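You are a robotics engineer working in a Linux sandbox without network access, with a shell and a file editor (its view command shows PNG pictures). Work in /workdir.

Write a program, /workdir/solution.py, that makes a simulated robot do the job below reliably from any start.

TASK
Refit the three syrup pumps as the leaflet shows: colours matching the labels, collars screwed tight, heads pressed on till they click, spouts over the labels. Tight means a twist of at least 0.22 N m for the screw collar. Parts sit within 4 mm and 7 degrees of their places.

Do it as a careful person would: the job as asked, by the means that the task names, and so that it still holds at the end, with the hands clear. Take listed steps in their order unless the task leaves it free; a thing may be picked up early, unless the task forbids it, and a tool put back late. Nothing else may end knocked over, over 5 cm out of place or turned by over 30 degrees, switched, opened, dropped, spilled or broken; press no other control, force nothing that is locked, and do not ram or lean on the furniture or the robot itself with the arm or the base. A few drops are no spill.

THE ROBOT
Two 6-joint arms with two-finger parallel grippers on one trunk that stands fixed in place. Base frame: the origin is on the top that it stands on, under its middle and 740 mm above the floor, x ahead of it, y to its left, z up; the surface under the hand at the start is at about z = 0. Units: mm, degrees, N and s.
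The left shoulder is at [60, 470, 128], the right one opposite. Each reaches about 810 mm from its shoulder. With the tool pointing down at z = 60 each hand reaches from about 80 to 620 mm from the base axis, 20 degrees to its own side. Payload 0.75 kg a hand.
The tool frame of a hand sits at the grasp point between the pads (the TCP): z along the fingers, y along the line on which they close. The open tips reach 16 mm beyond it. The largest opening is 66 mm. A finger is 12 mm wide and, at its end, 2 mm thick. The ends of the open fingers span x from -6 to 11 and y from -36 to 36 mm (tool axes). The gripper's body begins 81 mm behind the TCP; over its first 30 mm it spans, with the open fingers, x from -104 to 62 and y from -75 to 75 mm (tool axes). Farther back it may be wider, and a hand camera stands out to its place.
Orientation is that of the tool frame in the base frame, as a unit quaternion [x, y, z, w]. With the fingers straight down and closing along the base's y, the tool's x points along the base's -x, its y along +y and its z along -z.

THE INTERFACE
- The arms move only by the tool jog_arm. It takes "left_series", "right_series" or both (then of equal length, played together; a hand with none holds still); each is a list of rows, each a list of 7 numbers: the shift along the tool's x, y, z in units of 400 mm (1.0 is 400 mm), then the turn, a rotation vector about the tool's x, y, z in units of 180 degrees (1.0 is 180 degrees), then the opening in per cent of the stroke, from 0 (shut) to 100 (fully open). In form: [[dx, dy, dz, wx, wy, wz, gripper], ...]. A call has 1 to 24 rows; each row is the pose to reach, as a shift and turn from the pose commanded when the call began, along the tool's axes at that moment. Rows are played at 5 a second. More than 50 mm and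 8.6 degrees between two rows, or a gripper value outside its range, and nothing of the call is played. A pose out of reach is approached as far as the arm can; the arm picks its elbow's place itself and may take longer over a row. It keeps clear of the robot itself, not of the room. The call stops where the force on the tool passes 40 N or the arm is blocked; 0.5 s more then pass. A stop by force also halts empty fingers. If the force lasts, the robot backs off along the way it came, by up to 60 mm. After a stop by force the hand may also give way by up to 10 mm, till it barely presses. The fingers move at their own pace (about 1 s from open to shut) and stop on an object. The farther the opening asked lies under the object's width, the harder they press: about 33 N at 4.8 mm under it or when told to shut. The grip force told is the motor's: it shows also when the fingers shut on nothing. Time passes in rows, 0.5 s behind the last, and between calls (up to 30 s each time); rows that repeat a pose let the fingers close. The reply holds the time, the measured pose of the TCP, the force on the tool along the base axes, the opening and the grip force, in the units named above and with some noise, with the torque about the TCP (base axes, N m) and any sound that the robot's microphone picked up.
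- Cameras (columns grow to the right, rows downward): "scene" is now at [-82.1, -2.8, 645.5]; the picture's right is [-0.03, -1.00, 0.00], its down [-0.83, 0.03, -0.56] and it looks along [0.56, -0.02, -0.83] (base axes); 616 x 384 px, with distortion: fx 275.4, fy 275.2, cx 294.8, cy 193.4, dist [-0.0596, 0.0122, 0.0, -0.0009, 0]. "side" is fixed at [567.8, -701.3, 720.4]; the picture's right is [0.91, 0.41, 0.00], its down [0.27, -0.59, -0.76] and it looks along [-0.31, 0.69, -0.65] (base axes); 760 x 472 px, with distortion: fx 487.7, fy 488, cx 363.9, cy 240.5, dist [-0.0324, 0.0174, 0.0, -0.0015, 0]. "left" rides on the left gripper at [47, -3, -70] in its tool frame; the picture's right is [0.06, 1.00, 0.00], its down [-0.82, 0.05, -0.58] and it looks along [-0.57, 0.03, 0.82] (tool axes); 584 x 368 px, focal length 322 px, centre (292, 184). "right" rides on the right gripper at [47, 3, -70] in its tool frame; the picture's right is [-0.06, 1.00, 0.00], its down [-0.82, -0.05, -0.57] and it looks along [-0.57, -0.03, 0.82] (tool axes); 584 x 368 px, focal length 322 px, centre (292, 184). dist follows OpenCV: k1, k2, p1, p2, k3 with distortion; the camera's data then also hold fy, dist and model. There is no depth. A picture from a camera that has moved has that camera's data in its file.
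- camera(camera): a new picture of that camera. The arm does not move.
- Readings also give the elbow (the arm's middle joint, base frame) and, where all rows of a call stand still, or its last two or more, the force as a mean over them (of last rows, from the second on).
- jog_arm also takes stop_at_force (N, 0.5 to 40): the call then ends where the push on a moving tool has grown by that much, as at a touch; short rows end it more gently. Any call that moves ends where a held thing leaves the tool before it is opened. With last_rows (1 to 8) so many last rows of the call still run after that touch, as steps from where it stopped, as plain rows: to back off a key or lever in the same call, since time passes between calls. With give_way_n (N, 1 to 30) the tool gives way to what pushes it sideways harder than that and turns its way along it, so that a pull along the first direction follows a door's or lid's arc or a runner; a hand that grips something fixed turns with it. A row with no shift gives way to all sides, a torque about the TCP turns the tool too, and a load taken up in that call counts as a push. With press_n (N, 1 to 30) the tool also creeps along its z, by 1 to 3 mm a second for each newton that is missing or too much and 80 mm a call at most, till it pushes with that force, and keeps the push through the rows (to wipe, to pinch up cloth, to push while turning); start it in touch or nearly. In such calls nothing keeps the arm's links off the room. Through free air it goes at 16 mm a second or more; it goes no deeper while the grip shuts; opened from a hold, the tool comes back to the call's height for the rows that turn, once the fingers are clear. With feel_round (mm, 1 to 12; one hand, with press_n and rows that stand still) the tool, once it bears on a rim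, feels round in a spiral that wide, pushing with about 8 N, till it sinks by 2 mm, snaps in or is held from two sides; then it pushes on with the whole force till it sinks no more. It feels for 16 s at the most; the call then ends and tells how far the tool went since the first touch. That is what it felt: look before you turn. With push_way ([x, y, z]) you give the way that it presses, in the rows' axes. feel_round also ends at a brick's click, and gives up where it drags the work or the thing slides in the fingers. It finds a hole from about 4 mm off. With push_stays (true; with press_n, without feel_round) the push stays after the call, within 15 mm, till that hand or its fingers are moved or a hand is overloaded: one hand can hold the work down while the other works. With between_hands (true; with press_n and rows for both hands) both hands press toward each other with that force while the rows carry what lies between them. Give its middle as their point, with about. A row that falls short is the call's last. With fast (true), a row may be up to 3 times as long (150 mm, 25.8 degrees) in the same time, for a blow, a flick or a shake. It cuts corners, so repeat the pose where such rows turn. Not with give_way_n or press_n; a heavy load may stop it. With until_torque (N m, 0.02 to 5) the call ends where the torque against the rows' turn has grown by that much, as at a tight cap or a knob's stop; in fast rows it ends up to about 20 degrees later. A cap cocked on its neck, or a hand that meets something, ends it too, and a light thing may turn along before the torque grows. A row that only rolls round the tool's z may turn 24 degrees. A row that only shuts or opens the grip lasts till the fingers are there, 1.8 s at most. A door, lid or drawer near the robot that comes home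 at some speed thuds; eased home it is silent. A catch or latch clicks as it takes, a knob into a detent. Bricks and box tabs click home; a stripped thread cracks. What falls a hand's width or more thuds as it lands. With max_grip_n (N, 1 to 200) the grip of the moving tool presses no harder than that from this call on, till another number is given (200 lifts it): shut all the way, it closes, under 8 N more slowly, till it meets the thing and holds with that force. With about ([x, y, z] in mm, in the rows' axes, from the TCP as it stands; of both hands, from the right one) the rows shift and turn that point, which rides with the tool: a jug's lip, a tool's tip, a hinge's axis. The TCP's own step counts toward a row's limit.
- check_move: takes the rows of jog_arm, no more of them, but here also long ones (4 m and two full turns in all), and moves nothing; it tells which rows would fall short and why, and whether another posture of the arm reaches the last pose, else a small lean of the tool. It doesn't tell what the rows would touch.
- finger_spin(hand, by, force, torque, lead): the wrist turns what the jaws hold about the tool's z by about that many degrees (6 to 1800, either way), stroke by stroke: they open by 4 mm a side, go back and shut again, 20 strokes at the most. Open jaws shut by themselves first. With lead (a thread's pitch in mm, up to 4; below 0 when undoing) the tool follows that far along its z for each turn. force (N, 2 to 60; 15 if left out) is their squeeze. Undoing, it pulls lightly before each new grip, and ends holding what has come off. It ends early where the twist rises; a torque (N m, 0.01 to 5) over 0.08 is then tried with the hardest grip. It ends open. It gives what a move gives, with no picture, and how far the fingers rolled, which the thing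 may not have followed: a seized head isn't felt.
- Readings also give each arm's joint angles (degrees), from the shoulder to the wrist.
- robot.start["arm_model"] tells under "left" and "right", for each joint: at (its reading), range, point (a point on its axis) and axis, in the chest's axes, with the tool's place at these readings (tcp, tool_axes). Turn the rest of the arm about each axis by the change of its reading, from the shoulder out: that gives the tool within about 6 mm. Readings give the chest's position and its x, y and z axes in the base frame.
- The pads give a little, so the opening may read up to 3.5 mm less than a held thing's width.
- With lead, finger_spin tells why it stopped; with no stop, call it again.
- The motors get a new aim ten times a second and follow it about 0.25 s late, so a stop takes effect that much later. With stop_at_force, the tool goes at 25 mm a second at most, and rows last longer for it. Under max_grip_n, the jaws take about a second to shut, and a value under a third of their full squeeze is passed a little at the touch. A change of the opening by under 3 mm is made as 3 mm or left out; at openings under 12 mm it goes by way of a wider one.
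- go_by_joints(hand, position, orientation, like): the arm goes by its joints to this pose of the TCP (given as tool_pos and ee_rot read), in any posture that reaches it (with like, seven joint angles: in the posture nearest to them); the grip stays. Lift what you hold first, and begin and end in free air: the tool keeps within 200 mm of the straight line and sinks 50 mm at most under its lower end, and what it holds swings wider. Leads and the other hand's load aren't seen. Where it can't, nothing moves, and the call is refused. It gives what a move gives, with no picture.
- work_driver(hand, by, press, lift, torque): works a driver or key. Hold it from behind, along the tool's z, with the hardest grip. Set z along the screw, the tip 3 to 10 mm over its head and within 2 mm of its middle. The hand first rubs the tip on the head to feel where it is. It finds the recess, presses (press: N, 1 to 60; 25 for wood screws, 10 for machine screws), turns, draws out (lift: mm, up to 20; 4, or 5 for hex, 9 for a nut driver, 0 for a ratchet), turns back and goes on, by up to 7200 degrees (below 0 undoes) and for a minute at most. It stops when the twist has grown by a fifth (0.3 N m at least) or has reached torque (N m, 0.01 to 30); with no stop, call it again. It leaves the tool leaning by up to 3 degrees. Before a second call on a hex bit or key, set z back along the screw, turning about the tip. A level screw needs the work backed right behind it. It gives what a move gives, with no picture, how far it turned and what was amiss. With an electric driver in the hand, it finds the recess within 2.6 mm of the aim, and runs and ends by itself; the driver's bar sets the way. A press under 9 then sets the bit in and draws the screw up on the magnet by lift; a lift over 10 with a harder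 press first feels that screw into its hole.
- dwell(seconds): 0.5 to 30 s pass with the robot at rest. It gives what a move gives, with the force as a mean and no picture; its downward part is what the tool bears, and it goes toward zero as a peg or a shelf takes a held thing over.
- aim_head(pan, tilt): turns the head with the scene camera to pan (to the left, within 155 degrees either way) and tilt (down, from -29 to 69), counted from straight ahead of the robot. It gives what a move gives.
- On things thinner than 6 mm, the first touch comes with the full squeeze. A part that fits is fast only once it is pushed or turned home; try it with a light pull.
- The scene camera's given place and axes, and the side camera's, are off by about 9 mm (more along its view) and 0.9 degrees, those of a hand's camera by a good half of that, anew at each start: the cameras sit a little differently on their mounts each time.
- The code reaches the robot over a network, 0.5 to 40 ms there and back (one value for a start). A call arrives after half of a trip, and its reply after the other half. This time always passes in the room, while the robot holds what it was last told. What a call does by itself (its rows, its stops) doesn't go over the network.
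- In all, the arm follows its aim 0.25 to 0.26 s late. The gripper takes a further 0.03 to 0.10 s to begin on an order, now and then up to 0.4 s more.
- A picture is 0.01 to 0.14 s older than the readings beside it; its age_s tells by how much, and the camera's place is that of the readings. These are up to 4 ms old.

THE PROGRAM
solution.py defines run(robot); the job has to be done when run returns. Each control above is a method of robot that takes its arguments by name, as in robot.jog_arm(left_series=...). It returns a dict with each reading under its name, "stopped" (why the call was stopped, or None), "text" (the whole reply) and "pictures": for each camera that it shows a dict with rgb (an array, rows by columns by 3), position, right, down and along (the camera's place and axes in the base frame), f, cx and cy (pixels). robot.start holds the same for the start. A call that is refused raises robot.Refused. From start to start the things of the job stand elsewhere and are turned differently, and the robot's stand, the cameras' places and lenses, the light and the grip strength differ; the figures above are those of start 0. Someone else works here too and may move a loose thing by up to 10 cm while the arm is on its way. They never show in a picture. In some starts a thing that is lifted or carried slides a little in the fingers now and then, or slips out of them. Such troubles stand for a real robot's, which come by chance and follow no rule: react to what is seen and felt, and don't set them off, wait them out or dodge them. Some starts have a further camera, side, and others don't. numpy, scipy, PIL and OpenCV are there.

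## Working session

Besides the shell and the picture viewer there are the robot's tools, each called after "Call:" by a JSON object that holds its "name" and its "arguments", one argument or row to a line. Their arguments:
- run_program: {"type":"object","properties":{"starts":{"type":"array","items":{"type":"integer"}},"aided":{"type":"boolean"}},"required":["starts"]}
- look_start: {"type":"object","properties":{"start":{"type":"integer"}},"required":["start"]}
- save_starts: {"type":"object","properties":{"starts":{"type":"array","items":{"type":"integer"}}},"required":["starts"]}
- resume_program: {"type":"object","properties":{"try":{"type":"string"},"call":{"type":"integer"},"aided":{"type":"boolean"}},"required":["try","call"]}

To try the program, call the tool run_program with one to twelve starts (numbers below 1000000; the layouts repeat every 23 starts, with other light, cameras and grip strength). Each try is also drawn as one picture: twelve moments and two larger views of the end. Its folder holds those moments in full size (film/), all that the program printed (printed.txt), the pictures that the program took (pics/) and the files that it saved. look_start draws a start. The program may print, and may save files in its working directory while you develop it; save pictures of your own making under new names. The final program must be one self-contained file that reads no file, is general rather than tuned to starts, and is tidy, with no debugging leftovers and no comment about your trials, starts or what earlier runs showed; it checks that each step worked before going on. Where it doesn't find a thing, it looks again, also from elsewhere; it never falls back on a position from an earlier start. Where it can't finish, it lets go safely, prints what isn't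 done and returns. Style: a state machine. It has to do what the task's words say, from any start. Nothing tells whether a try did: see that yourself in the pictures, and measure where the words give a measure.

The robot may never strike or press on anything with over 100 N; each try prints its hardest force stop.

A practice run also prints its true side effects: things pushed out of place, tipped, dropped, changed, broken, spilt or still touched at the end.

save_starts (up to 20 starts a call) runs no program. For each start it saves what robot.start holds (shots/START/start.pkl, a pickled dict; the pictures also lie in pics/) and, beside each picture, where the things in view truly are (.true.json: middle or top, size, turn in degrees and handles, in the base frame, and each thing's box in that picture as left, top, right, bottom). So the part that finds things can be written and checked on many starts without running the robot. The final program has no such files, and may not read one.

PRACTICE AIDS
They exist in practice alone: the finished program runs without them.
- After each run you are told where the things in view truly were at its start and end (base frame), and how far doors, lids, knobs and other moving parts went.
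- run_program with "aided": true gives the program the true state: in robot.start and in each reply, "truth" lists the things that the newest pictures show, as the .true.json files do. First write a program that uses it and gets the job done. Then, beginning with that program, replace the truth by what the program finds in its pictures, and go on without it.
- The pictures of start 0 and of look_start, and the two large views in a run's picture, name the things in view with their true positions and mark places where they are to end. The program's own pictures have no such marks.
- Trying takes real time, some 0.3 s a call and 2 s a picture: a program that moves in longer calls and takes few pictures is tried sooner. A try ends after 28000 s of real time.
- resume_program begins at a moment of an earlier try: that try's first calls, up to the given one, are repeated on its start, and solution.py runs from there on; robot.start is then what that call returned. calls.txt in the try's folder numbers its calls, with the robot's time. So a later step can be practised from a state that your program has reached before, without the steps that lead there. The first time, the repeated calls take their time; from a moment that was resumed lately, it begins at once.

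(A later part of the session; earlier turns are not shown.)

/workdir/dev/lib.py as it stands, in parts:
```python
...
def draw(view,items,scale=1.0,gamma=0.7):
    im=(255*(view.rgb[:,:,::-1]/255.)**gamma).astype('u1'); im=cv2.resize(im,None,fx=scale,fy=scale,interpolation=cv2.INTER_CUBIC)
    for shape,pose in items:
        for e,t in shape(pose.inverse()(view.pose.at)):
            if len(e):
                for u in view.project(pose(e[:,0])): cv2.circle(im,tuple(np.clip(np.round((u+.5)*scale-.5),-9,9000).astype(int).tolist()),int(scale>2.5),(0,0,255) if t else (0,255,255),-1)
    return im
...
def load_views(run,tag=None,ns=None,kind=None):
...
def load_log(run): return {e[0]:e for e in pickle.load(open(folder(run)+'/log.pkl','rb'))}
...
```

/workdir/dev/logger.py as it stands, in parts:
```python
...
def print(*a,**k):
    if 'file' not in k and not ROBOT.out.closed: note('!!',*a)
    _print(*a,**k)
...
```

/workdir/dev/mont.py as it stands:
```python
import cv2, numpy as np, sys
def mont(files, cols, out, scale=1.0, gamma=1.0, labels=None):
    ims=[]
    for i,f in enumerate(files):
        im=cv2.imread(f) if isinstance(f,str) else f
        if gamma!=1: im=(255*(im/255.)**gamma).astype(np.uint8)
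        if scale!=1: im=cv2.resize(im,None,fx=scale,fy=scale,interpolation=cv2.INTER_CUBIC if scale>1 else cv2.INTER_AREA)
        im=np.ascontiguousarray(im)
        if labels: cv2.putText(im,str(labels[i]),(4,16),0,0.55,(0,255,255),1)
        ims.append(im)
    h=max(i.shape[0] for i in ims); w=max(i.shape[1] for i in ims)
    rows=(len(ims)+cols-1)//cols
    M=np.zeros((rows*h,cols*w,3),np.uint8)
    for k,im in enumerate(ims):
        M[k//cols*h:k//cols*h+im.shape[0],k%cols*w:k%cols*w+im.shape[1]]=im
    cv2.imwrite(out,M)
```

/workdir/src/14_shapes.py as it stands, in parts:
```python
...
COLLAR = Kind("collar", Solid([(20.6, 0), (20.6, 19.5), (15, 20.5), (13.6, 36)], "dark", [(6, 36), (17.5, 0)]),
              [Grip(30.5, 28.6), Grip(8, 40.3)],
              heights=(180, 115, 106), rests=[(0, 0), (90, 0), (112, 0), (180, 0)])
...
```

Call:
{"name": "run_program", "arguments": {
  "starts": [94,102,103,104,105,106,107,108,109,110,111,112],
  "aided": true
}}

```text
start 94: the program ran to its end; ended at 831 s after 479 calls; force stops 0; side effects: none; picture: runs/032_start94/film.png
truly, at the start (base frame, mm): pump barrel middle [363.0, 240.0, 66.0], turned -59.0 degrees; pump spring middle [234.0, 360.0, 33.0], turned -82.0 degrees; orange plunger middle [183.0, 292.0, 31.0], turned -82.0 degrees; pump barrel middle [394.0, 189.0, 66.0], turned -59.0 degrees; pump spring middle [242.0, 301.0, 33.0], turned -82.0 degrees; green plunger middle [191.0, 233.0, 31.0], turned -82.0 degrees; pump barrel middle [425.0, 137.0, 66.0], turned -59.0 degrees; pump spring middle [251.0, 242.0, 33.0], turned -82.0 degrees; pink plunger middle [175.0, 352.0, 31.0], turned -82.0 degrees; screw collar middle [128.0, -205.0, 18.0], turned 78.0 degrees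; orange pump head middle [355.0, -367.0, 12.0], turned -94.0 degrees; screw collar middle [206.0, -203.0, 18.0], turned 89.0 degrees; green pump head middle [301.0, -221.0, 12.0], turned -52.0 degrees; screw collar middle [100.0, -339.0, 18.0], turned 125.0 degrees; pink pump head middle [396.0, -253.0, 12.0], turned -98.0 degrees; drying stand middle [394.0, 189.0, 50.0], turned -59.0 degrees
truly, at the end (base frame, mm): pump barrel middle [235.0, 90.0, 84.0], turned -88.0 degrees; pump spring middle [236.0, 0.0, 108.0], turned -116.0 degrees; orange plunger middle [236.0, 90.0, 154.0], turned -102.0 degrees; pump barrel middle [235.0, -89.0, 84.0], turned -38.0 degrees; pump spring middle [235.0, -90.0, 108.0], turned -50.0 degrees; green plunger middle [236.0, -1.0, 154.0], turned -90.0 degrees; pump barrel middle [236.0, 0.0, 84.0], turned -107.0 degrees; pump spring middle [236.0, 90.0, 108.0], turned -83.0 degrees; pink plunger middle [235.0, -90.0, 154.0], turned 55.0 degrees; screw collar middle [235.0, 0.0, 124.0], turned 69.0 degrees; orange pump head middle [217.0, 90.0, 180.0], turned -90.0 degrees; screw collar middle [235.0, 90.0, 124.0], turned 67.0 degrees; green pump head middle [218.0, -1.0, 181.0], turned -90.0 degrees; screw collar middle [235.0, -90.0, 124.0], turned -95.0 degrees; pink pump head middle [217.0, -89.0, 180.0], turned -91.0 degrees; peg board middle [210.0, 298.0, 13.0], turned -82.0 degrees
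All three pumps are refitted.
calls 479 real 719 cpu 43

start 102: the program ran to its end; ended at 880 s after 505 calls; force stops 0; side effects: none; picture: runs/032_start102/film.png
truly, at the start (base frame, mm): pump barrel middle [380.0, 344.0, 66.0], turned -72.0 degrees; pump spring middle [240.0, 357.0, 33.0], turned -113.0 degrees; orange plunger middle [162.0, 325.0, 31.0], turned -113.0 degrees; pump barrel middle [399.0, 287.0, 66.0], turned -72.0 degrees; pump spring middle [217.0, 302.0, 33.0], turned -113.0 degrees; green plunger middle [138.0, 270.0, 31.0], turned -113.0 degrees; pump barrel middle [418.0, 230.0, 66.0], turned -72.0 degrees; pump spring middle [194.0, 247.0, 33.0], turned -113.0 degrees; pink plunger middle [185.0, 380.0, 31.0], turned -113.0 degrees; screw collar middle [75.0, -205.0, 18.0], turned 85.0 degrees; orange pump head middle [417.0, -346.0, 12.0], turned -77.0 degrees; screw collar middle [167.0, -290.0, 18.0], turned 92.0 degrees; green pump head middle [292.0, -211.0, 12.0], turned -95.0 degrees; screw collar middle [78.0, -313.0, 18.0], turned 117.0 degrees; pink pump head middle [269.0, -296.0, 12.0], turned -83.0 degrees; syrup station middle [235.0, 0.0, 59.0], turned -90.0 degrees
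truly, at the end (base frame, mm): pump barrel middle [236.0, 90.0, 84.0], turned -110.0 degrees; pump spring middle [234.0, -89.0, 108.0], turned -143.0 degrees; orange plunger middle [236.0, 90.0, 154.0], turned -35.0 degrees; pump barrel middle [235.0, -90.0, 84.0], turned -121.0 degrees; pump spring middle [235.0, 90.0, 108.0], turned -132.0 degrees; green plunger middle [236.0, 0.0, 154.0], turned -11.0 degrees; pump barrel middle [235.0, 1.0, 84.0], turned -101.0 degrees; pump spring middle [236.0, 0.0, 108.0], turned -135.0 degrees; pink plunger middle [235.0, -90.0, 154.0], turned 79.0 degrees; screw collar middle [235.0, 90.0, 124.0], turned 106.0 degrees; orange pump head middle [217.0, 90.0, 180.0], turned -90.0 degrees; screw collar middle [235.0, 0.0, 124.0], turned 34.0 degrees; green pump head middle [217.0, 1.0, 181.0], turned -90.0 degrees; screw collar middle [235.0, -90.0, 124.0], turned -41.0 degrees; pink pump head middle [217.0, -90.0, 181.0], turned -90.0 degrees; drying stand middle [396.0, 288.0, 50.0], turned -71.0 degrees
approach: the orange head needs another grasp
All three pumps are refitted.
calls 505 real 747 cpu 61

start 103: the program ran to its end; ended at 892 s after 494 calls; force stops 0; side effects: none; picture: runs/032_start103/film.png
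truly, at the start (base frame, mm): pump barrel middle [410.0, 298.0, 66.0], turned -76.0 degrees; pump spring middle [213.0, 300.0, 33.0], turned -125.0 degrees; orange plunger middle [129.0, 285.0, 31.0], turned -125.0 degrees; pump barrel middle [424.0, 240.0, 66.0], turned -76.0 degrees; pump spring middle [178.0, 251.0, 33.0], turned -125.0 degrees; green plunger middle [95.0, 236.0, 31.0], turned -125.0 degrees; pump barrel middle [438.0, 182.0, 66.0], turned -76.0 degrees; pump spring middle [144.0, 202.0, 33.0], turned -125.0 degrees; pink plunger middle [164.0, 334.0, 31.0], turned -125.0 degrees; screw collar middle [228.0, -215.0, 18.0], turned 90.0 degrees; orange pump head middle [381.0, -375.0, 12.0], turned -115.0 degrees; screw collar middle [70.0, -256.0, 18.0], turned 111.0 degrees; green pump head middle [362.0, -195.0, 12.0], turned -112.0 degrees; screw collar middle [174.0, -288.0, 18.0], turned 108.0 degrees; pink pump head middle [275.0, -301.0, 12.0], turned -51.0 degrees; drying stand middle [424.0, 240.0, 50.0], turned -76.0 degrees
truly, at the end (base frame, mm): pump barrel middle [235.0, 89.0, 84.0], turned -129.0 degrees; pump spring middle [234.0, -91.0, 108.0], turned -107.0 degrees; orange plunger middle [235.0, 89.0, 154.0], turned 1.0 degrees; pump barrel middle [235.0, -91.0, 84.0], turned -111.0 degrees; pump spring middle [234.0, 0.0, 108.0], turned -133.0 degrees; green plunger middle [235.0, 0.0, 154.0], turned -20.0 degrees; pump barrel middle [235.0, 0.0, 84.0], turned -130.0 degrees; pump spring middle [236.0, 90.0, 108.0], turned -117.0 degrees; pink plunger middle [235.0, -91.0, 154.0], turned -27.0 degrees; screw collar middle [235.0, 90.0, 124.0], turned 72.0 degrees; orange pump head middle [217.0, 89.0, 180.0], turned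 -90.0 degrees; screw collar middle [235.0, 0.0, 124.0], turned 171.0 degrees; green pump head middle [217.0, 0.0, 181.0], turned -90.0 degrees; screw collar middle [235.0, -90.0, 124.0], turned -36.0 degrees; pink pump head middle [216.0, -91.0, 180.0], turned -91.0 degrees; drying stand middle [422.0, 241.0, 50.0], turned -76.0 degrees
approach: the collar isn't where it was
All three pumps are refitted.
calls 494 real 760 cpu 61

start 104: the program ran to its end; ended at 856 s after 526 calls; force stops 0; side effects: none; picture: runs/032_start104/film.png
truly, at the start (base frame, mm): pump barrel middle [455.0, 278.0, 66.0], turned -108.0 degrees; pump spring middle [189.0, 333.0, 33.0], turned -77.0 degrees; orange plunger middle [145.0, 261.0, 31.0], turned -77.0 degrees; pump barrel middle [436.0, 221.0, 66.0], turned -108.0 degrees; pump spring middle [203.0, 274.0, 33.0], turned -77.0 degrees; green plunger middle [158.0, 202.0, 31.0], turned -77.0 degrees; pump barrel middle [418.0, 164.0, 66.0], turned -108.0 degrees; pump spring middle [217.0, 216.0, 33.0], turned -77.0 degrees; pink plunger middle [131.0, 319.0, 31.0], turned -77.0 degrees; screw collar middle [124.0, -156.0, 18.0], turned 88.0 degrees; orange pump head middle [333.0, -369.0, 12.0], turned -84.0 degrees; screw collar middle [168.0, -301.0, 18.0], turned 127.0 degrees; green pump head middle [164.0, -215.0, 12.0], turned -89.0 degrees; screw collar middle [221.0, -380.0, 18.0], turned 106.0 degrees; pink pump head middle [294.0, -266.0, 12.0], turned -64.0 degrees; drying stand middle [436.0, 221.0, 50.0], turned -108.0 degrees
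truly, at the end (base frame, mm): pump barrel middle [235.0, 2.0, 84.0], turned -173.0 degrees; pump spring middle [235.0, -88.0, 108.0], turned 1.0 degrees; orange plunger middle [233.0, 91.0, 154.0], turned 8.0 degrees; pump barrel middle [235.0, -88.0, 84.0], turned -146.0 degrees; pump spring middle [236.0, 3.0, 108.0], turned -107.0 degrees; green plunger middle [235.0, 2.0, 154.0], turned -81.0 degrees; pump barrel middle [233.0, 91.0, 84.0], turned -131.0 degrees; pump spring middle [233.0, 91.0, 108.0], turned -84.0 degrees; pink plunger middle [235.0, -88.0, 154.0], turned 39.0 degrees; screw collar middle [234.0, 92.0, 124.0], turned 63.0 degrees; orange pump head middle [215.0, 91.0, 180.0], turned -90.0 degrees; screw collar middle [234.0, -88.0, 124.0], turned 44.0 degrees; green pump head middle [216.0, 2.0, 181.0], turned -90.0 degrees; screw collar middle [234.0, 2.0, 124.0], turned 105.0 degrees; pink pump head middle [217.0, -88.0, 180.0], turned -90.0 degrees; peg board middle [171.0, 270.0, 13.0], turned -77.0 degrees
All three pumps are refitted.
calls 526 real 725 cpu 48

start 105: the program ran to its end; ended at 846 s after 492 calls; force stops 0; side effects: none; picture: runs/032_start105/film.png
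truly, at the start (base frame, mm): pump barrel middle [429.0, 280.0, 66.0], turned -85.0 degrees; pump spring middle [263.0, 378.0, 33.0], turned -71.0 degrees; orange plunger middle [226.0, 301.0, 31.0], turned -71.0 degrees; pump barrel middle [434.0, 220.0, 66.0], turned -85.0 degrees; pump spring middle [283.0, 321.0, 33.0], turned -71.0 degrees; green plunger middle [246.0, 245.0, 31.0], turned -71.0 degrees; pump barrel middle [440.0, 160.0, 66.0], turned -85.0 degrees; pump spring middle [303.0, 265.0, 33.0], turned -71.0 degrees; pink plunger middle [206.0, 358.0, 31.0], turned -71.0 degrees; screw collar middle [113.0, -93.0, 18.0], turned 92.0 degrees; orange pump head middle [191.0, -405.0, 12.0], turned -129.0 degrees; screw collar middle [97.0, -268.0, 18.0], turned 101.0 degrees; green pump head middle [406.0, -98.0, 12.0], turned -76.0 degrees; screw collar middle [192.0, -318.0, 18.0], turned 105.0 degrees; pink pump head middle [420.0, -169.0, 12.0], turned -98.0 degrees; syrup station middle [235.0, 0.0, 59.0], turned -90.0 degrees
truly, at the end (base frame, mm): pump barrel middle [235.0, 91.0, 84.0], turned -140.0 degrees; pump spring middle [234.0, -91.0, 108.0], turned -111.0 degrees; orange plunger middle [235.0, 91.0, 154.0], turned -90.0 degrees; pump barrel middle [234.0, -90.0, 84.0], turned -130.0 degrees; pump spring middle [235.0, 91.0, 108.0], turned -97.0 degrees; green plunger middle [235.0, 0.0, 154.0], turned -90.0 degrees; pump barrel middle [235.0, -1.0, 84.0], turned -142.0 degrees; pump spring middle [235.0, 0.0, 108.0], turned -124.0 degrees; pink plunger middle [234.0, -91.0, 154.0], turned -70.0 degrees; screw collar middle [235.0, 90.0, 124.0], turned 72.0 degrees; orange pump head middle [217.0, 91.0, 180.0], turned -90.0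 degrees; screw collar middle [235.0, -90.0, 124.0], turned -17.0 degrees; green pump head middle [217.0, -1.0, 180.0], turned -90.0 degrees; screw collar middle [235.0, 0.0, 124.0], turned 58.0 degrees; pink pump head middle [216.0, -90.0, 180.0], turned -90.0 degrees; peg board middle [252.0, 312.0, 13.0], turned -70.0 degrees
All three pumps are refitted.
calls 492 real 721 cpu 48

start 106: the program ran to its end; ended at 1021 s after 559 calls; force stops 0; side effects: none; picture: runs/032_start106/film.png
truly, at the start (base frame, mm): pump barrel middle [446.0, 292.0, 66.0], turned -86.0 degrees; pump spring middle [119.0, 259.0, 33.0], turned -83.0 degrees; orange plunger middle [67.0, 192.0, 31.0], turned -83.0 degrees; pump barrel middle [450.0, 232.0, 66.0], turned -86.0 degrees; pump spring middle [126.0, 200.0, 33.0], turned -83.0 degrees; green plunger middle [75.0, 132.0, 31.0], turned -83.0 degrees; pump barrel middle [455.0, 172.0, 66.0], turned -86.0 degrees; pump spring middle [134.0, 140.0, 33.0], turned -83.0 degrees; pink plunger middle [59.0, 251.0, 31.0], turned -83.0 degrees; screw collar middle [182.0, -200.0, 18.0], turned 117.0 degrees; orange pump head middle [400.0, -295.0, 12.0], turned -143.0 degrees; screw collar middle [78.0, -261.0, 18.0], turned 113.0 degrees; green pump head middle [326.0, -216.0, 12.0], turned -96.0 degrees; screw collar middle [197.0, -346.0, 18.0], turned 90.0 degrees; pink pump head middle [302.0, -348.0, 12.0], turned -86.0 degrees; syrup station middle [235.0, 0.0, 59.0], turned -90.0 degrees
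truly, at the end (base frame, mm): pump barrel middle [235.0, -89.0, 84.0], turned -130.0 degrees; pump spring middle [234.0, -90.0, 108.0], turned 1.0 degrees; orange plunger middle [236.0, 90.0, 154.0], turned -63.0 degrees; pump barrel middle [234.0, 0.0, 84.0], turned 4.0 degrees; pump spring middle [236.0, 91.0, 108.0], turned -73.0 degrees; green plunger middle [234.0, 0.0, 154.0], turned 38.0 degrees; pump barrel middle [236.0, 90.0, 84.0], turned -145.0 degrees; pump spring middle [234.0, 1.0, 108.0], turned -10.0 degrees; pink plunger middle [235.0, -89.0, 154.0], turned 30.0 degrees; screw collar middle [235.0, 90.0, 124.0], turned 81.0 degrees; orange pump head middle [217.0, 90.0, 180.0], turned -90.0 degrees; screw collar middle [235.0, 0.0, 124.0], turned -27.0 degrees; green pump head middle [216.0, 0.0, 181.0], turned -90.0 degrees; screw collar middle [235.0, -90.0, 124.0], turned 107.0 degrees; pink pump head middle [217.0, -89.0, 180.0], turned -90.0 degrees; drying stand middle [446.0, 234.0, 50.0], turned -85.0 degrees
approach: the collar isn't where it was
pick: the right hand lost its load
All three pumps are refitted.
calls 559 real 867 cpu 86

start 107: the program ran to its end; ended at 843 s after 492 calls; force stops 0; side effects: none; picture: runs/032_start107/film.png
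truly, at the start (base frame, mm): pump barrel middle [431.0, 264.0, 66.0], turned -109.0 degrees; pump spring middle [214.0, 342.0, 33.0], turned -76.0 degrees; orange plunger middle [171.0, 269.0, 31.0], turned -76.0 degrees; pump barrel middle [412.0, 207.0, 66.0], turned -109.0 degrees; pump spring middle [229.0, 284.0, 33.0], turned -76.0 degrees; green plunger middle [186.0, 211.0, 31.0], turned -76.0 degrees; pump barrel middle [393.0, 150.0, 66.0], turned -109.0 degrees; pump spring middle [244.0, 226.0, 33.0], turned -76.0 degrees; pink plunger middle [156.0, 327.0, 31.0], turned -76.0 degrees; screw collar middle [94.0, -103.0, 18.0], turned 69.0 degrees; orange pump head middle [217.0, -324.0, 12.0], turned -122.0 degrees; screw collar middle [95.0, -221.0, 18.0], turned 103.0 degrees; green pump head middle [364.0, -232.0, 12.0], turned -117.0 degrees; screw collar middle [91.0, -293.0, 18.0], turned 115.0 degrees; pink pump head middle [311.0, -335.0, 12.0], turned -56.0 degrees; drying stand middle [412.0, 207.0, 50.0], turned -109.0 degrees
truly, at the end (base frame, mm): pump barrel middle [235.0, 1.0, 84.0], turned -130.0 degrees; pump spring middle [235.0, 91.0, 108.0], turned -95.0 degrees; orange plunger middle [235.0, 91.0, 154.0], turned -79.0 degrees; pump barrel middle [235.0, -90.0, 84.0], turned -140.0 degrees; pump spring middle [236.0, 1.0, 108.0], turned -109.0 degrees; green plunger middle [235.0, 1.0, 154.0], turned -85.0 degrees; pump barrel middle [235.0, 90.0, 84.0], turned -132.0 degrees; pump spring middle [235.0, -89.0, 108.0], turned -91.0 degrees; pink plunger middle [235.0, -90.0, 154.0], turned 19.0 degrees; screw collar middle [235.0, 90.0, 124.0], turned 94.0 degrees; orange pump head middle [216.0, 90.0, 181.0], turned -90.0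 degrees; screw collar middle [235.0, 0.0, 124.0], turned 43.0 degrees; green pump head middle [217.0, 1.0, 181.0], turned -90.0 degrees; screw collar middle [235.0, -90.0, 124.0], turned -24.0 degrees; pink pump head middle [217.0, -90.0, 180.0], turned -90.0 degrees; peg board middle [198.0, 280.0, 13.0], turned -75.0 degrees
All three pumps are refitted.
calls 492 real 719 cpu 46

start 108: the program ran to its end; ended at 876 s after 524 calls; force stops 0; side effects: none; picture: runs/032_start108/film.png
truly, at the start (base frame, mm): pump barrel middle [450.0, 322.0, 66.0], turned -100.0 degrees; pump spring middle [305.0, 345.0, 33.0], turned -116.0 degrees; orange plunger middle [225.0, 318.0, 31.0], turned -116.0 degrees; pump barrel middle [439.0, 263.0, 66.0], turned -100.0 degrees; pump spring middle [279.0, 292.0, 33.0], turned -116.0 degrees; green plunger middle [198.0, 264.0, 31.0], turned -116.0 degrees; pump barrel middle [428.0, 204.0, 66.0], turned -100.0 degrees; pump spring middle [252.0, 238.0, 33.0], turned -116.0 degrees; pink plunger middle [251.0, 372.0, 31.0], turned -116.0 degrees; screw collar middle [107.0, -119.0, 18.0], turned 106.0 degrees; orange pump head middle [327.0, -398.0, 12.0], turned -141.0 degrees; screw collar middle [100.0, -200.0, 18.0], turned 122.0 degrees; green pump head middle [221.0, -226.0, 12.0], turned -89.0 degrees; screw collar middle [69.0, -323.0, 18.0], turned 84.0 degrees; pink pump head middle [319.0, -218.0, 12.0], turned -41.0 degrees; syrup station middle [235.0, 0.0, 59.0], turned -90.0 degrees
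truly, at the end (base frame, mm): pump barrel middle [238.0, 90.0, 84.0], turned -158.0 degrees; pump spring middle [234.0, -90.0, 108.0], turned -161.0 degrees; orange plunger middle [238.0, 89.0, 154.0], turned -155.0 degrees; pump barrel middle [235.0, -91.0, 84.0], turned -142.0 degrees; pump spring middle [238.0, 0.0, 108.0], turned -143.0 degrees; green plunger middle [237.0, 0.0, 154.0], turned -122.0 degrees; pump barrel middle [237.0, 0.0, 84.0], turned -154.0 degrees; pump spring middle [238.0, 91.0, 108.0], turned -143.0 degrees; pink plunger middle [236.0, -91.0, 154.0], turned -148.0 degrees; screw collar middle [237.0, 90.0, 124.0], turned 163.0 degrees; orange pump head middle [220.0, 89.0, 181.0], turned -91.0 degrees; screw collar middle [236.0, 0.0, 124.0], turned 102.0 degrees; green pump head middle [219.0, 0.0, 181.0], turned -91.0 degrees; screw collar middle [235.0, -90.0, 124.0], turned -165.0 degrees; pink pump head middle [218.0, -91.0, 181.0], turned -90.0 degrees; peg board middle [251.0, 305.0, 13.0], turned -116.0 degrees
All three pumps are refitted.
calls 524 real 779 cpu 57

start 109: the program ran to its end; ended at 816 s after 477 calls; force stops 0; side effects: none; picture: runs/032_start109/film.png
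truly, at the start (base frame, mm): pump barrel middle [361.0, 392.0, 66.0], turned -88.0 degrees; pump spring middle [235.0, 345.0, 33.0], turned -92.0 degrees; orange plunger middle [173.0, 287.0, 31.0], turned -92.0 degrees; pump barrel middle [363.0, 332.0, 66.0], turned -88.0 degrees; pump spring middle [233.0, 285.0, 33.0], turned -92.0 degrees; green plunger middle [171.0, 227.0, 31.0], turned -92.0 degrees; pump barrel middle [365.0, 272.0, 66.0], turned -88.0 degrees; pump spring middle [231.0, 225.0, 33.0], turned -92.0 degrees; pink plunger middle [175.0, 347.0, 31.0], turned -92.0 degrees; screw collar middle [62.0, -106.0, 18.0], turned 80.0 degrees; orange pump head middle [392.0, -386.0, 12.0], turned -140.0 degrees; screw collar middle [186.0, -210.0, 18.0], turned 120.0 degrees; green pump head middle [349.0, -131.0, 12.0], turned -78.0 degrees; screw collar middle [185.0, -403.0, 18.0], turned 99.0 degrees; pink pump head middle [209.0, -298.0, 12.0], turned -81.0 degrees; drying stand middle [363.0, 332.0, 50.0], turned -88.0 degrees
truly, at the end (base frame, mm): pump barrel middle [234.0, 1.0, 84.0], turned -150.0 degrees; pump spring middle [234.0, 0.0, 108.0], turned -140.0 degrees; orange plunger middle [234.0, 90.0, 154.0], turned -10.0 degrees; pump barrel middle [235.0, -89.0, 84.0], turned -140.0 degrees; pump spring middle [234.0, -88.0, 108.0], turned -87.0 degrees; green plunger middle [235.0, 0.0, 154.0], turned -101.0 degrees; pump barrel middle [234.0, 91.0, 84.0], turned -109.0 degrees; pump spring middle [234.0, 90.0, 108.0], turned -96.0 degrees; pink plunger middle [235.0, -89.0, 154.0], turned 1.0 degrees; screw collar middle [235.0, 90.0, 124.0], turned 98.0 degrees; orange pump head middle [216.0, 90.0, 180.0], turned -90.0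 degrees; screw collar middle [235.0, 0.0, 124.0], turned 122.0 degrees; green pump head middle [216.0, 1.0, 180.0], turned -90.0 degrees; screw collar middle [235.0, -90.0, 124.0], turned -20.0 degrees; pink pump head middle [217.0, -89.0, 180.0], turned -90.0 degrees; drying stand middle [362.0, 332.0, 50.0], turned -88.0 degrees
approach: the green head needs another grasp
All three pumps are refitted.
calls 477 real 704 cpu 43

start 110: the program ran to its end; ended at 786 s after 467 calls; force stops 0; side effects: none; picture: runs/032_start110/film.png
truly, at the start (base frame, mm): pump barrel middle [467.0, 272.0, 66.0], turned -95.0 degrees; pump spring middle [329.0, 316.0, 33.0], turned -116.0 degrees; orange plunger middle [248.0, 289.0, 31.0], turned -116.0 degrees; pump barrel middle [461.0, 212.0, 66.0], turned -95.0 degrees; pump spring middle [302.0, 262.0, 33.0], turned -116.0 degrees; green plunger middle [221.0, 235.0, 31.0], turned -116.0 degrees; pump barrel middle [456.0, 153.0, 66.0], turned -95.0 degrees; pump spring middle [275.0, 208.0, 33.0], turned -116.0 degrees; pink plunger middle [275.0, 342.0, 31.0], turned -116.0 degrees; screw collar middle [121.0, -201.0, 18.0], turned 79.0 degrees; orange pump head middle [334.0, -398.0, 12.0], turned -107.0 degrees; screw collar middle [118.0, -314.0, 18.0], turned 111.0 degrees; green pump head middle [400.0, -102.0, 12.0], turned -85.0 degrees; screw collar middle [219.0, -384.0, 18.0], turned 115.0 degrees; pink pump head middle [309.0, -297.0, 12.0], turned -44.0 degrees; syrup station middle [235.0, 0.0, 59.0], turned -90.0 degrees
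truly, at the end (base frame, mm): pump barrel middle [235.0, 90.0, 84.0], turned -81.0 degrees; pump spring middle [236.0, -89.0, 108.0], turned -161.0 degrees; orange plunger middle [236.0, 90.0, 154.0], turned -140.0 degrees; pump barrel middle [235.0, -90.0, 84.0], turned -131.0 degrees; pump spring middle [236.0, 91.0, 108.0], turned -141.0 degrees; green plunger middle [235.0, 1.0, 154.0], turned -123.0 degrees; pump barrel middle [235.0, 1.0, 84.0], turned -150.0 degrees; pump spring middle [236.0, 1.0, 108.0], turned -129.0 degrees; pink plunger middle [235.0, -89.0, 154.0], turned -150.0 degrees; screw collar middle [235.0, 90.0, 124.0], turned 69.0 degrees; orange pump head middle [218.0, 90.0, 181.0], turned -90.0 degrees; screw collar middle [235.0, -90.0, 124.0], turned -16.0 degrees; green pump head middle [217.0, 1.0, 180.0], turned -90.0 degrees; screw collar middle [235.0, 0.0, 124.0], turned 118.0 degrees; pink pump head middle [217.0, -89.0, 181.0], turned -90.0 degrees; peg board middle [273.0, 278.0, 13.0], turned -116.0 degrees
All three pumps are refitted.
calls 467 real 683 cpu 43

start 111: the program ran to its end; ended at 886 s after 521 calls; force stops 0; side effects: none; picture: runs/032_start111/film.png
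truly, at the start (base frame, mm): pump barrel middle [449.0, 297.0, 66.0], turned -126.0 degrees; pump spring middle [246.0, 358.0, 33.0], turned -82.0 degrees; orange plunger middle [194.0, 290.0, 31.0], turned -82.0 degrees; pump barrel middle [414.0, 249.0, 66.0], turned -126.0 degrees; pump spring middle [254.0, 298.0, 33.0], turned -82.0 degrees; green plunger middle [202.0, 231.0, 31.0], turned -82.0 degrees; pump barrel middle [378.0, 201.0, 66.0], turned -126.0 degrees; pump spring middle [262.0, 239.0, 33.0], turned -82.0 degrees; pink plunger middle [186.0, 350.0, 31.0], turned -82.0 degrees; screw collar middle [223.0, -216.0, 18.0], turned 105.0 degrees; orange pump head middle [425.0, -274.0, 12.0], turned -142.0 degrees; screw collar middle [117.0, -230.0, 18.0], turned 69.0 degrees; green pump head middle [413.0, -174.0, 12.0], turned -74.0 degrees; screw collar middle [115.0, -312.0, 18.0], turned 52.0 degrees; pink pump head middle [307.0, -325.0, 12.0], turned -37.0 degrees; syrup station middle [235.0, 0.0, 59.0], turned -90.0 degrees
truly, at the end (base frame, mm): pump barrel middle [235.0, 90.0, 84.0], turned -169.0 degrees; pump spring middle [235.0, 90.0, 108.0], turned -108.0 degrees; orange plunger middle [234.0, 89.0, 154.0], turned -89.0 degrees; pump barrel middle [235.0, -90.0, 84.0], turned -173.0 degrees; pump spring middle [234.0, 0.0, 108.0], turned -107.0 degrees; green plunger middle [235.0, 0.0, 154.0], turned -91.0 degrees; pump barrel middle [235.0, 0.0, 84.0], turned -162.0 degrees; pump spring middle [234.0, -90.0, 108.0], turned -108.0 degrees; pink plunger middle [234.0, -90.0, 154.0], turned 128.0 degrees; screw collar middle [235.0, -90.0, 124.0], turned 95.0 degrees; orange pump head middle [216.0, 89.0, 180.0], turned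 -90.0 degrees; screw collar middle [235.0, 0.0, 124.0], turned 8.0 degrees; green pump head middle [217.0, 0.0, 180.0], turned -90.0 degrees; screw collar middle [234.0, 90.0, 124.0], turned -91.0 degrees; pink pump head middle [216.0, -90.0, 180.0], turned -91.0 degrees; peg board middle [222.0, 297.0, 13.0], turned -82.0 degrees
approach: the collar isn't where it was
pick: the fingers haven't caught the collar
All three pumps are refitted.
calls 521 real 758 cpu 51

start 112: the program ran to its end; ended at 912 s after 512 calls; force stops 0; side effects: none; picture: runs/032_start112/film.png
truly, at the start (base frame, mm): pump barrel middle [359.0, 291.0, 66.0], turned -67.0 degrees; pump spring middle [60.0, 263.0, 33.0], turned -84.0 degrees; orange plunger middle [7.0, 197.0, 31.0], turned -84.0 degrees; pump barrel middle [383.0, 236.0, 66.0], turned -67.0 degrees; pump spring middle [67.0, 204.0, 33.0], turned -84.0 degrees; green plunger middle [14.0, 137.0, 31.0], turned -84.0 degrees; pump barrel middle [407.0, 181.0, 66.0], turned -67.0 degrees; pump spring middle [74.0, 144.0, 33.0], turned -84.0 degrees; pink plunger middle [1.0, 257.0, 31.0], turned -84.0 degrees; screw collar middle [80.0, -196.0, 18.0], turned 89.0 degrees; orange pump head middle [332.0, -293.0, 12.0], turned -139.0 degrees; screw collar middle [145.0, -203.0, 18.0], turned 70.0 degrees; green pump head middle [308.0, -178.0, 12.0], turned -116.0 degrees; screw collar middle [170.0, -351.0, 18.0], turned 104.0 degrees; pink pump head middle [143.0, -135.0, 12.0], turned -73.0 degrees; drying stand middle [383.0, 236.0, 50.0], turned -67.0 degrees
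truly, at the end (base frame, mm): pump barrel middle [184.0, 140.0, 84.0], turned -85.0 degrees; pump spring middle [186.0, -41.0, 108.0], turned 174.0 degrees; orange plunger middle [185.0, 140.0, 154.0], turned -51.0 degrees; pump barrel middle [185.0, -41.0, 84.0], turned -131.0 degrees; pump spring middle [184.0, 140.0, 108.0], turned -70.0 degrees; green plunger middle [184.0, 50.0, 154.0], turned -76.0 degrees; pump barrel middle [184.0, 50.0, 84.0], turned -121.0 degrees; pump spring middle [184.0, 51.0, 108.0], turned -89.0 degrees; pink plunger middle [185.0, -40.0, 154.0], turned -149.0 degrees; screw collar middle [185.0, 140.0, 124.0], turned 70.0 degrees; orange pump head middle [167.0, 140.0, 181.0], turned -90.0 degrees; screw collar middle [185.0, 50.0, 124.0], turned 42.0 degrees; green pump head middle [166.0, 50.0, 180.0], turned -88.0 degrees; screw collar middle [185.0, -40.0, 124.0], turned -24.0 degrees; pink pump head middle [167.0, -40.0, 180.0], turned -90.0 degrees; drying stand middle [382.0, 239.0, 50.0], turned -66.0 degrees
set_down: the right hand lost its load
All three pumps are refitted.
calls 512 real 784 cpu 86
```

```bash
cd /workdir; for s in 111 102 109 103; do echo "--- $s"; grep -B4 -A8 "!! \(approach\|pick\)" runs/032_start$s/notes.txt | grep -v "== \(recover\|approach\)\|slots\|see stand\|see board" | cut -c1-130 | head -34; done
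```

```text
--- 111
249 == choose collar orange
249 plan collar orange [ 224.4 -215.2   -0.3] 3.42 right [ 0.   0.  30.5] [ 0.1  0.4 -0.9] None
253 sighted 0.08 0.04 [ -2.3 -14.9  -0.2   0.    0.    0. ]
253 !! approach: the collar isn't where it was
255 == choose collar orange
255 plan collar orange [ 117.9 -229.7   -0.4] 6.06 left [ 0.   0.  30.5] [ 0.2 -0.6 -0.8] None
259 sighted 0.55 0.61 [ 0.2 -1.9 -1.2  0.   0.   0. ]
261 second 0.53 [-0.4  1.4  0.9  0.   0.   0. ]
263 == pick
264 !! pick: the fingers haven't caught the collar
266 == choose collar orange
266 plan collar orange [ 115.5 -311.    -0.3] 8.27 right [ 0.   0.  30.5] [-0.4 -0.1 -0.9] None
271 sighted 0.68 0.68 [-2.1 -0.2 -1.2  0.   0.   0. ]
273 second 0.68 [ 0.4 -0.1  0.6  0.   0.   0. ]
274 == pick
275 gripped 28.80 [1.4 0.8 3.4]
--- 102
432 plan orange head orange [ 441.1 -337.6   -0.3] 17.63 right [ 0.  0. 20.] [ 0.2 -0.2 -1. ] [ 80. -90.   0.]
434 spout 0.93
434 sighted 0.52 0.85 [ 0.8 -0.4  0.1  0.   0.  58.2]
434 !! approach: the orange head needs another grasp
436 == choose orange head orange
436 plan orange head orange [ 442.  -338.1   -0.2] 13.80 right [ 0.  0. 20.] [-0.4 -0.3 -0.9] None
438 spout 0.92
438 sighted 0.83 0.82 [0.1 0.1 0.7 0.  0.  0.1]
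440 second 0.80 [ 0.6 -0.4  0.   0.   0.  -0.2]
443 == pick
--- 109
428 plan green head green [ 365.8 -128.6   -0.4] 5.71 right [ 0.  0. 20.] [ 0.1 -0.1 -1. ] None
430 spout 1.00
430 sighted 0.58 0.80 [ 1.4 -0.4  0.9  0.   0.  45. ]
430 !! approach: the green head needs another grasp
432 == choose green head green
432 plan green head green [ 367.2 -129.     0.6] 1.96 right [ 0.  0. 20.] [-0.1 -0.  -1. ] None
434 spout 0.23
434 sighted 0.77 0.69 [ 0.2 -0.   0.   0.   0.   0.2]
436 second 0.77 [0.2 0.  0.1 0.  0.  0.1]
437 == pick
--- 103
304 == choose collar green
304 plan collar green [ 169.5 -290.1   -0.2] 2.94 right [ 0.   0.  30.5] [-0.1  0.1 -1. ] None
308 sighted 0.06 0.03 [ 2.3 -4.4 -0.   0.   0.   0. ]
308 !! approach: the collar isn't where it was
310 == choose collar green
310 plan collar green [  64.6 -258.4   -0.3] 4.66 right [ 0.   0.  30.5] [-0.2 -0.1 -1. ] None
313 sighted 0.54 0.76 [ 0.2  1.4 -0.8  0.   0.   0. ]
315 second 0.62 [ 0.2 -0.1  0.5  0.   0.   0. ]
316 == pick
317 gripped 28.80 [ 0.8 -1.2  5.4]
```

```bash
cd /workdir/dev; cat > x8.py <<'EOF'
from lib import *
log=load_log('032_start111')
for n in (253,259,261,262,263,264,265,266,271):
    e=log[n]; r=e[3]
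    print(n,e[1],r['time'],r['left_tool_pos'],r['left_finger_gap'],[(t['centre'],t.get('tilt')) for t in r.get('truth',[]) if 'collar' in t['name']])
vs=load_views('032_start111',ns=[253,259,261,271])
ims=[draw(v,[(COLLAR.shape,v.thing)],1) for v in vs]
mont(ims,2,'m1.png')
EOF
python3 x8.py; grep -A40 "^266 == choose" ../runs/032_start111/notes.txt | grep "plan\|!!"; grep "plan collar\|see collar" ../runs/032_start111/notes.txt | tail -8 | cut -c1-110
```

```text
266 plan collar orange [ 115.5 -311.    -0.3] 8.27 right [ 0.   0.  30.5] [-0.4 -0.1 -0.9] None
211 see collar 0.57 0.83 [ 115.5 -311.    -0.3] 0.00
249 plan collar orange [ 224.4 -215.2   -0.3] 3.42 right [ 0.   0.  30.5] [ 0.1  0.4 -0.9] None
255 plan collar orange [ 117.9 -229.7   -0.4] 6.06 left [ 0.   0.  30.5] [ 0.2 -0.6 -0.8] None
266 plan collar orange [ 115.5 -311.    -0.3] 8.27 right [ 0.   0.  30.5] [-0.4 -0.1 -0.9] None
324 see collar 0.70 0.85 [ 117.  -230.9   -0.2] 0.00
324 see collar 0.61 0.83 [ 173.3 -268.    -0.3] 0.00
324 plan collar green [ 117.  -230.9   -0.2] 0.72 right [ 0.   0.  30.5] [-0.   0.1 -1. ] None
382 plan collar pink [ 173.3 -268.    -0.3] 0.00 right [ 0.   0.  30.5] [ 0.  0. -1.] NoneTraceback (most recent call last):
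  File "/workdir/dev/x8.py", line 5, in <module>
    print(n,e[1],r['time'],r['left_tool_pos'],r['left_finger_gap'],[(t['centre'],t.get('tilt')) for t in r.get('truth',[]) if 'collar' in t['name']])
                 ~^^^^^^^^
KeyError: 'time'
```

View /workdir/dev/m1.png

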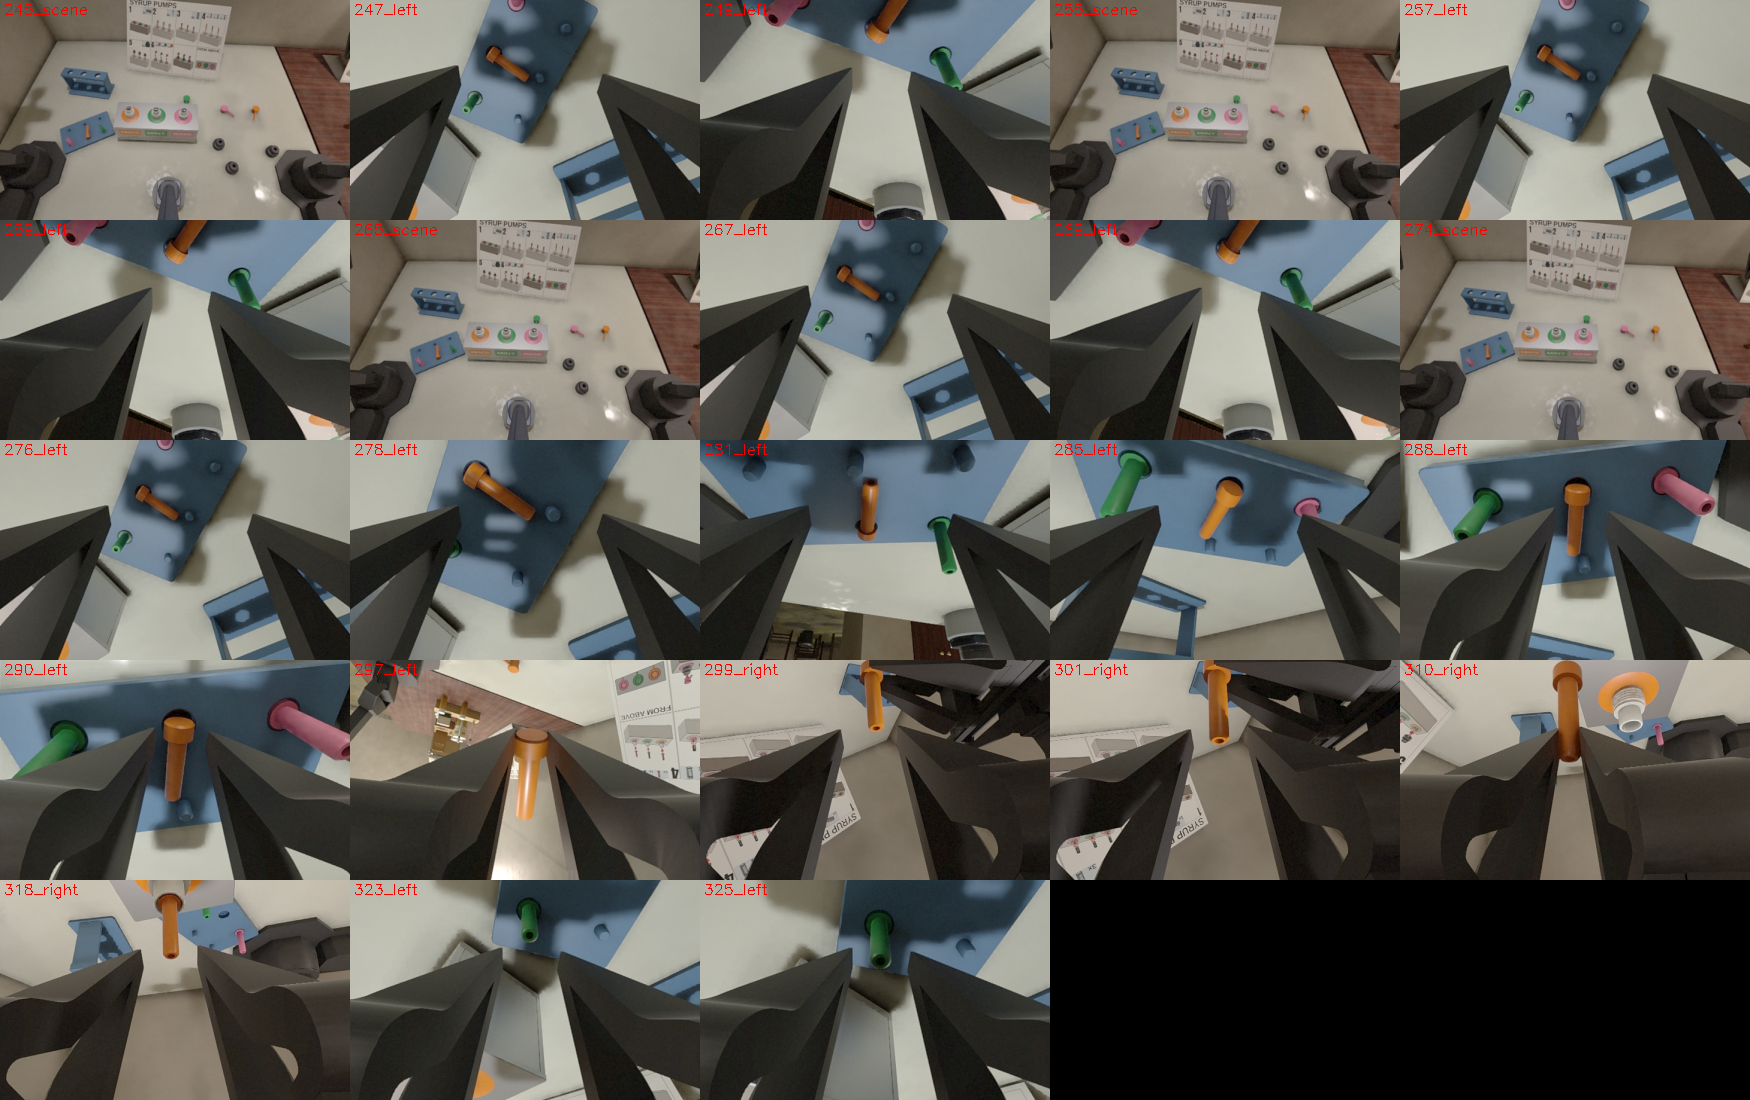

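```bash
cd /workdir/dev; sed -i "s/r\['time'\],r\['left_tool_pos'\],r\['left_finger_gap'\]/r.get('left_tool_pos'),r.get('left_finger_gap'),r.get('left_wrist_force')/; s/ns=\[253,259,261,271\]/ns=[259,261]/" x8.py; python3 x8.py
```

```text
253 camera None None None [([183.0, -256.0, 18.0], 0), ([117.0, -230.0, 18.0], 0), ([115.0, -312.0, 18.0], 0)]
259 camera None None None [([172.0, -269.0, 18.0], 0), ([117.0, -230.0, 18.0], 0), ([115.0, -312.0, 18.0], 0)]
261 camera None None None [([172.0, -269.0, 18.0], 0), ([117.0, -230.0, 18.0], 0), ([115.0, -312.0, 18.0], 0)]
262 jog_arm [126.9, -221.0, 43.1] 46.8 [-0.4, 4.1, 0.5] [([172.0, -269.0, 18.0], 0), ([117.0, -230.0, 18.0], 0), ([115.0, -312.0, 18.0], 0)]
263 jog_arm [125.4, -219.9, 39.5] 46.8 [2.0, -4.8, -1.9] [([172.0, -269.0, 18.0], 0), ([117.0, -230.0, 18.0], 0), ([115.0, -312.0, 18.0], 0)]
264 jog_arm [123.7, -219.6, 40.1] 39.3 [0.4, -4.0, -0.4] [([172.0, -269.0, 18.0], 0), ([116.0, -232.0, 19.0], 1), ([115.0, -312.0, 18.0], 0)]
265 jog_arm [123.6, -219.6, 40.4] 39.3 [-0.9, -3.8, 0.4] [([172.0, -269.0, 18.0], 0), ([116.0, -232.0, 19.0], 1), ([115.0, -312.0, 18.0], 0)]
266 jog_arm [123.2, -219.8, 40.9] 57.3 [0.1, -3.6, -1.2] [([172.0, -269.0, 18.0], 0), ([116.0, -232.0, 18.0], 0), ([115.0, -312.0, 18.0], 0)]
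271 camera None None None [([172.0, -269.0, 18.0], 0), ([116.0, -232.0, 18.0], 0), ([115.0, -312.0, 18.0], 0)]
```

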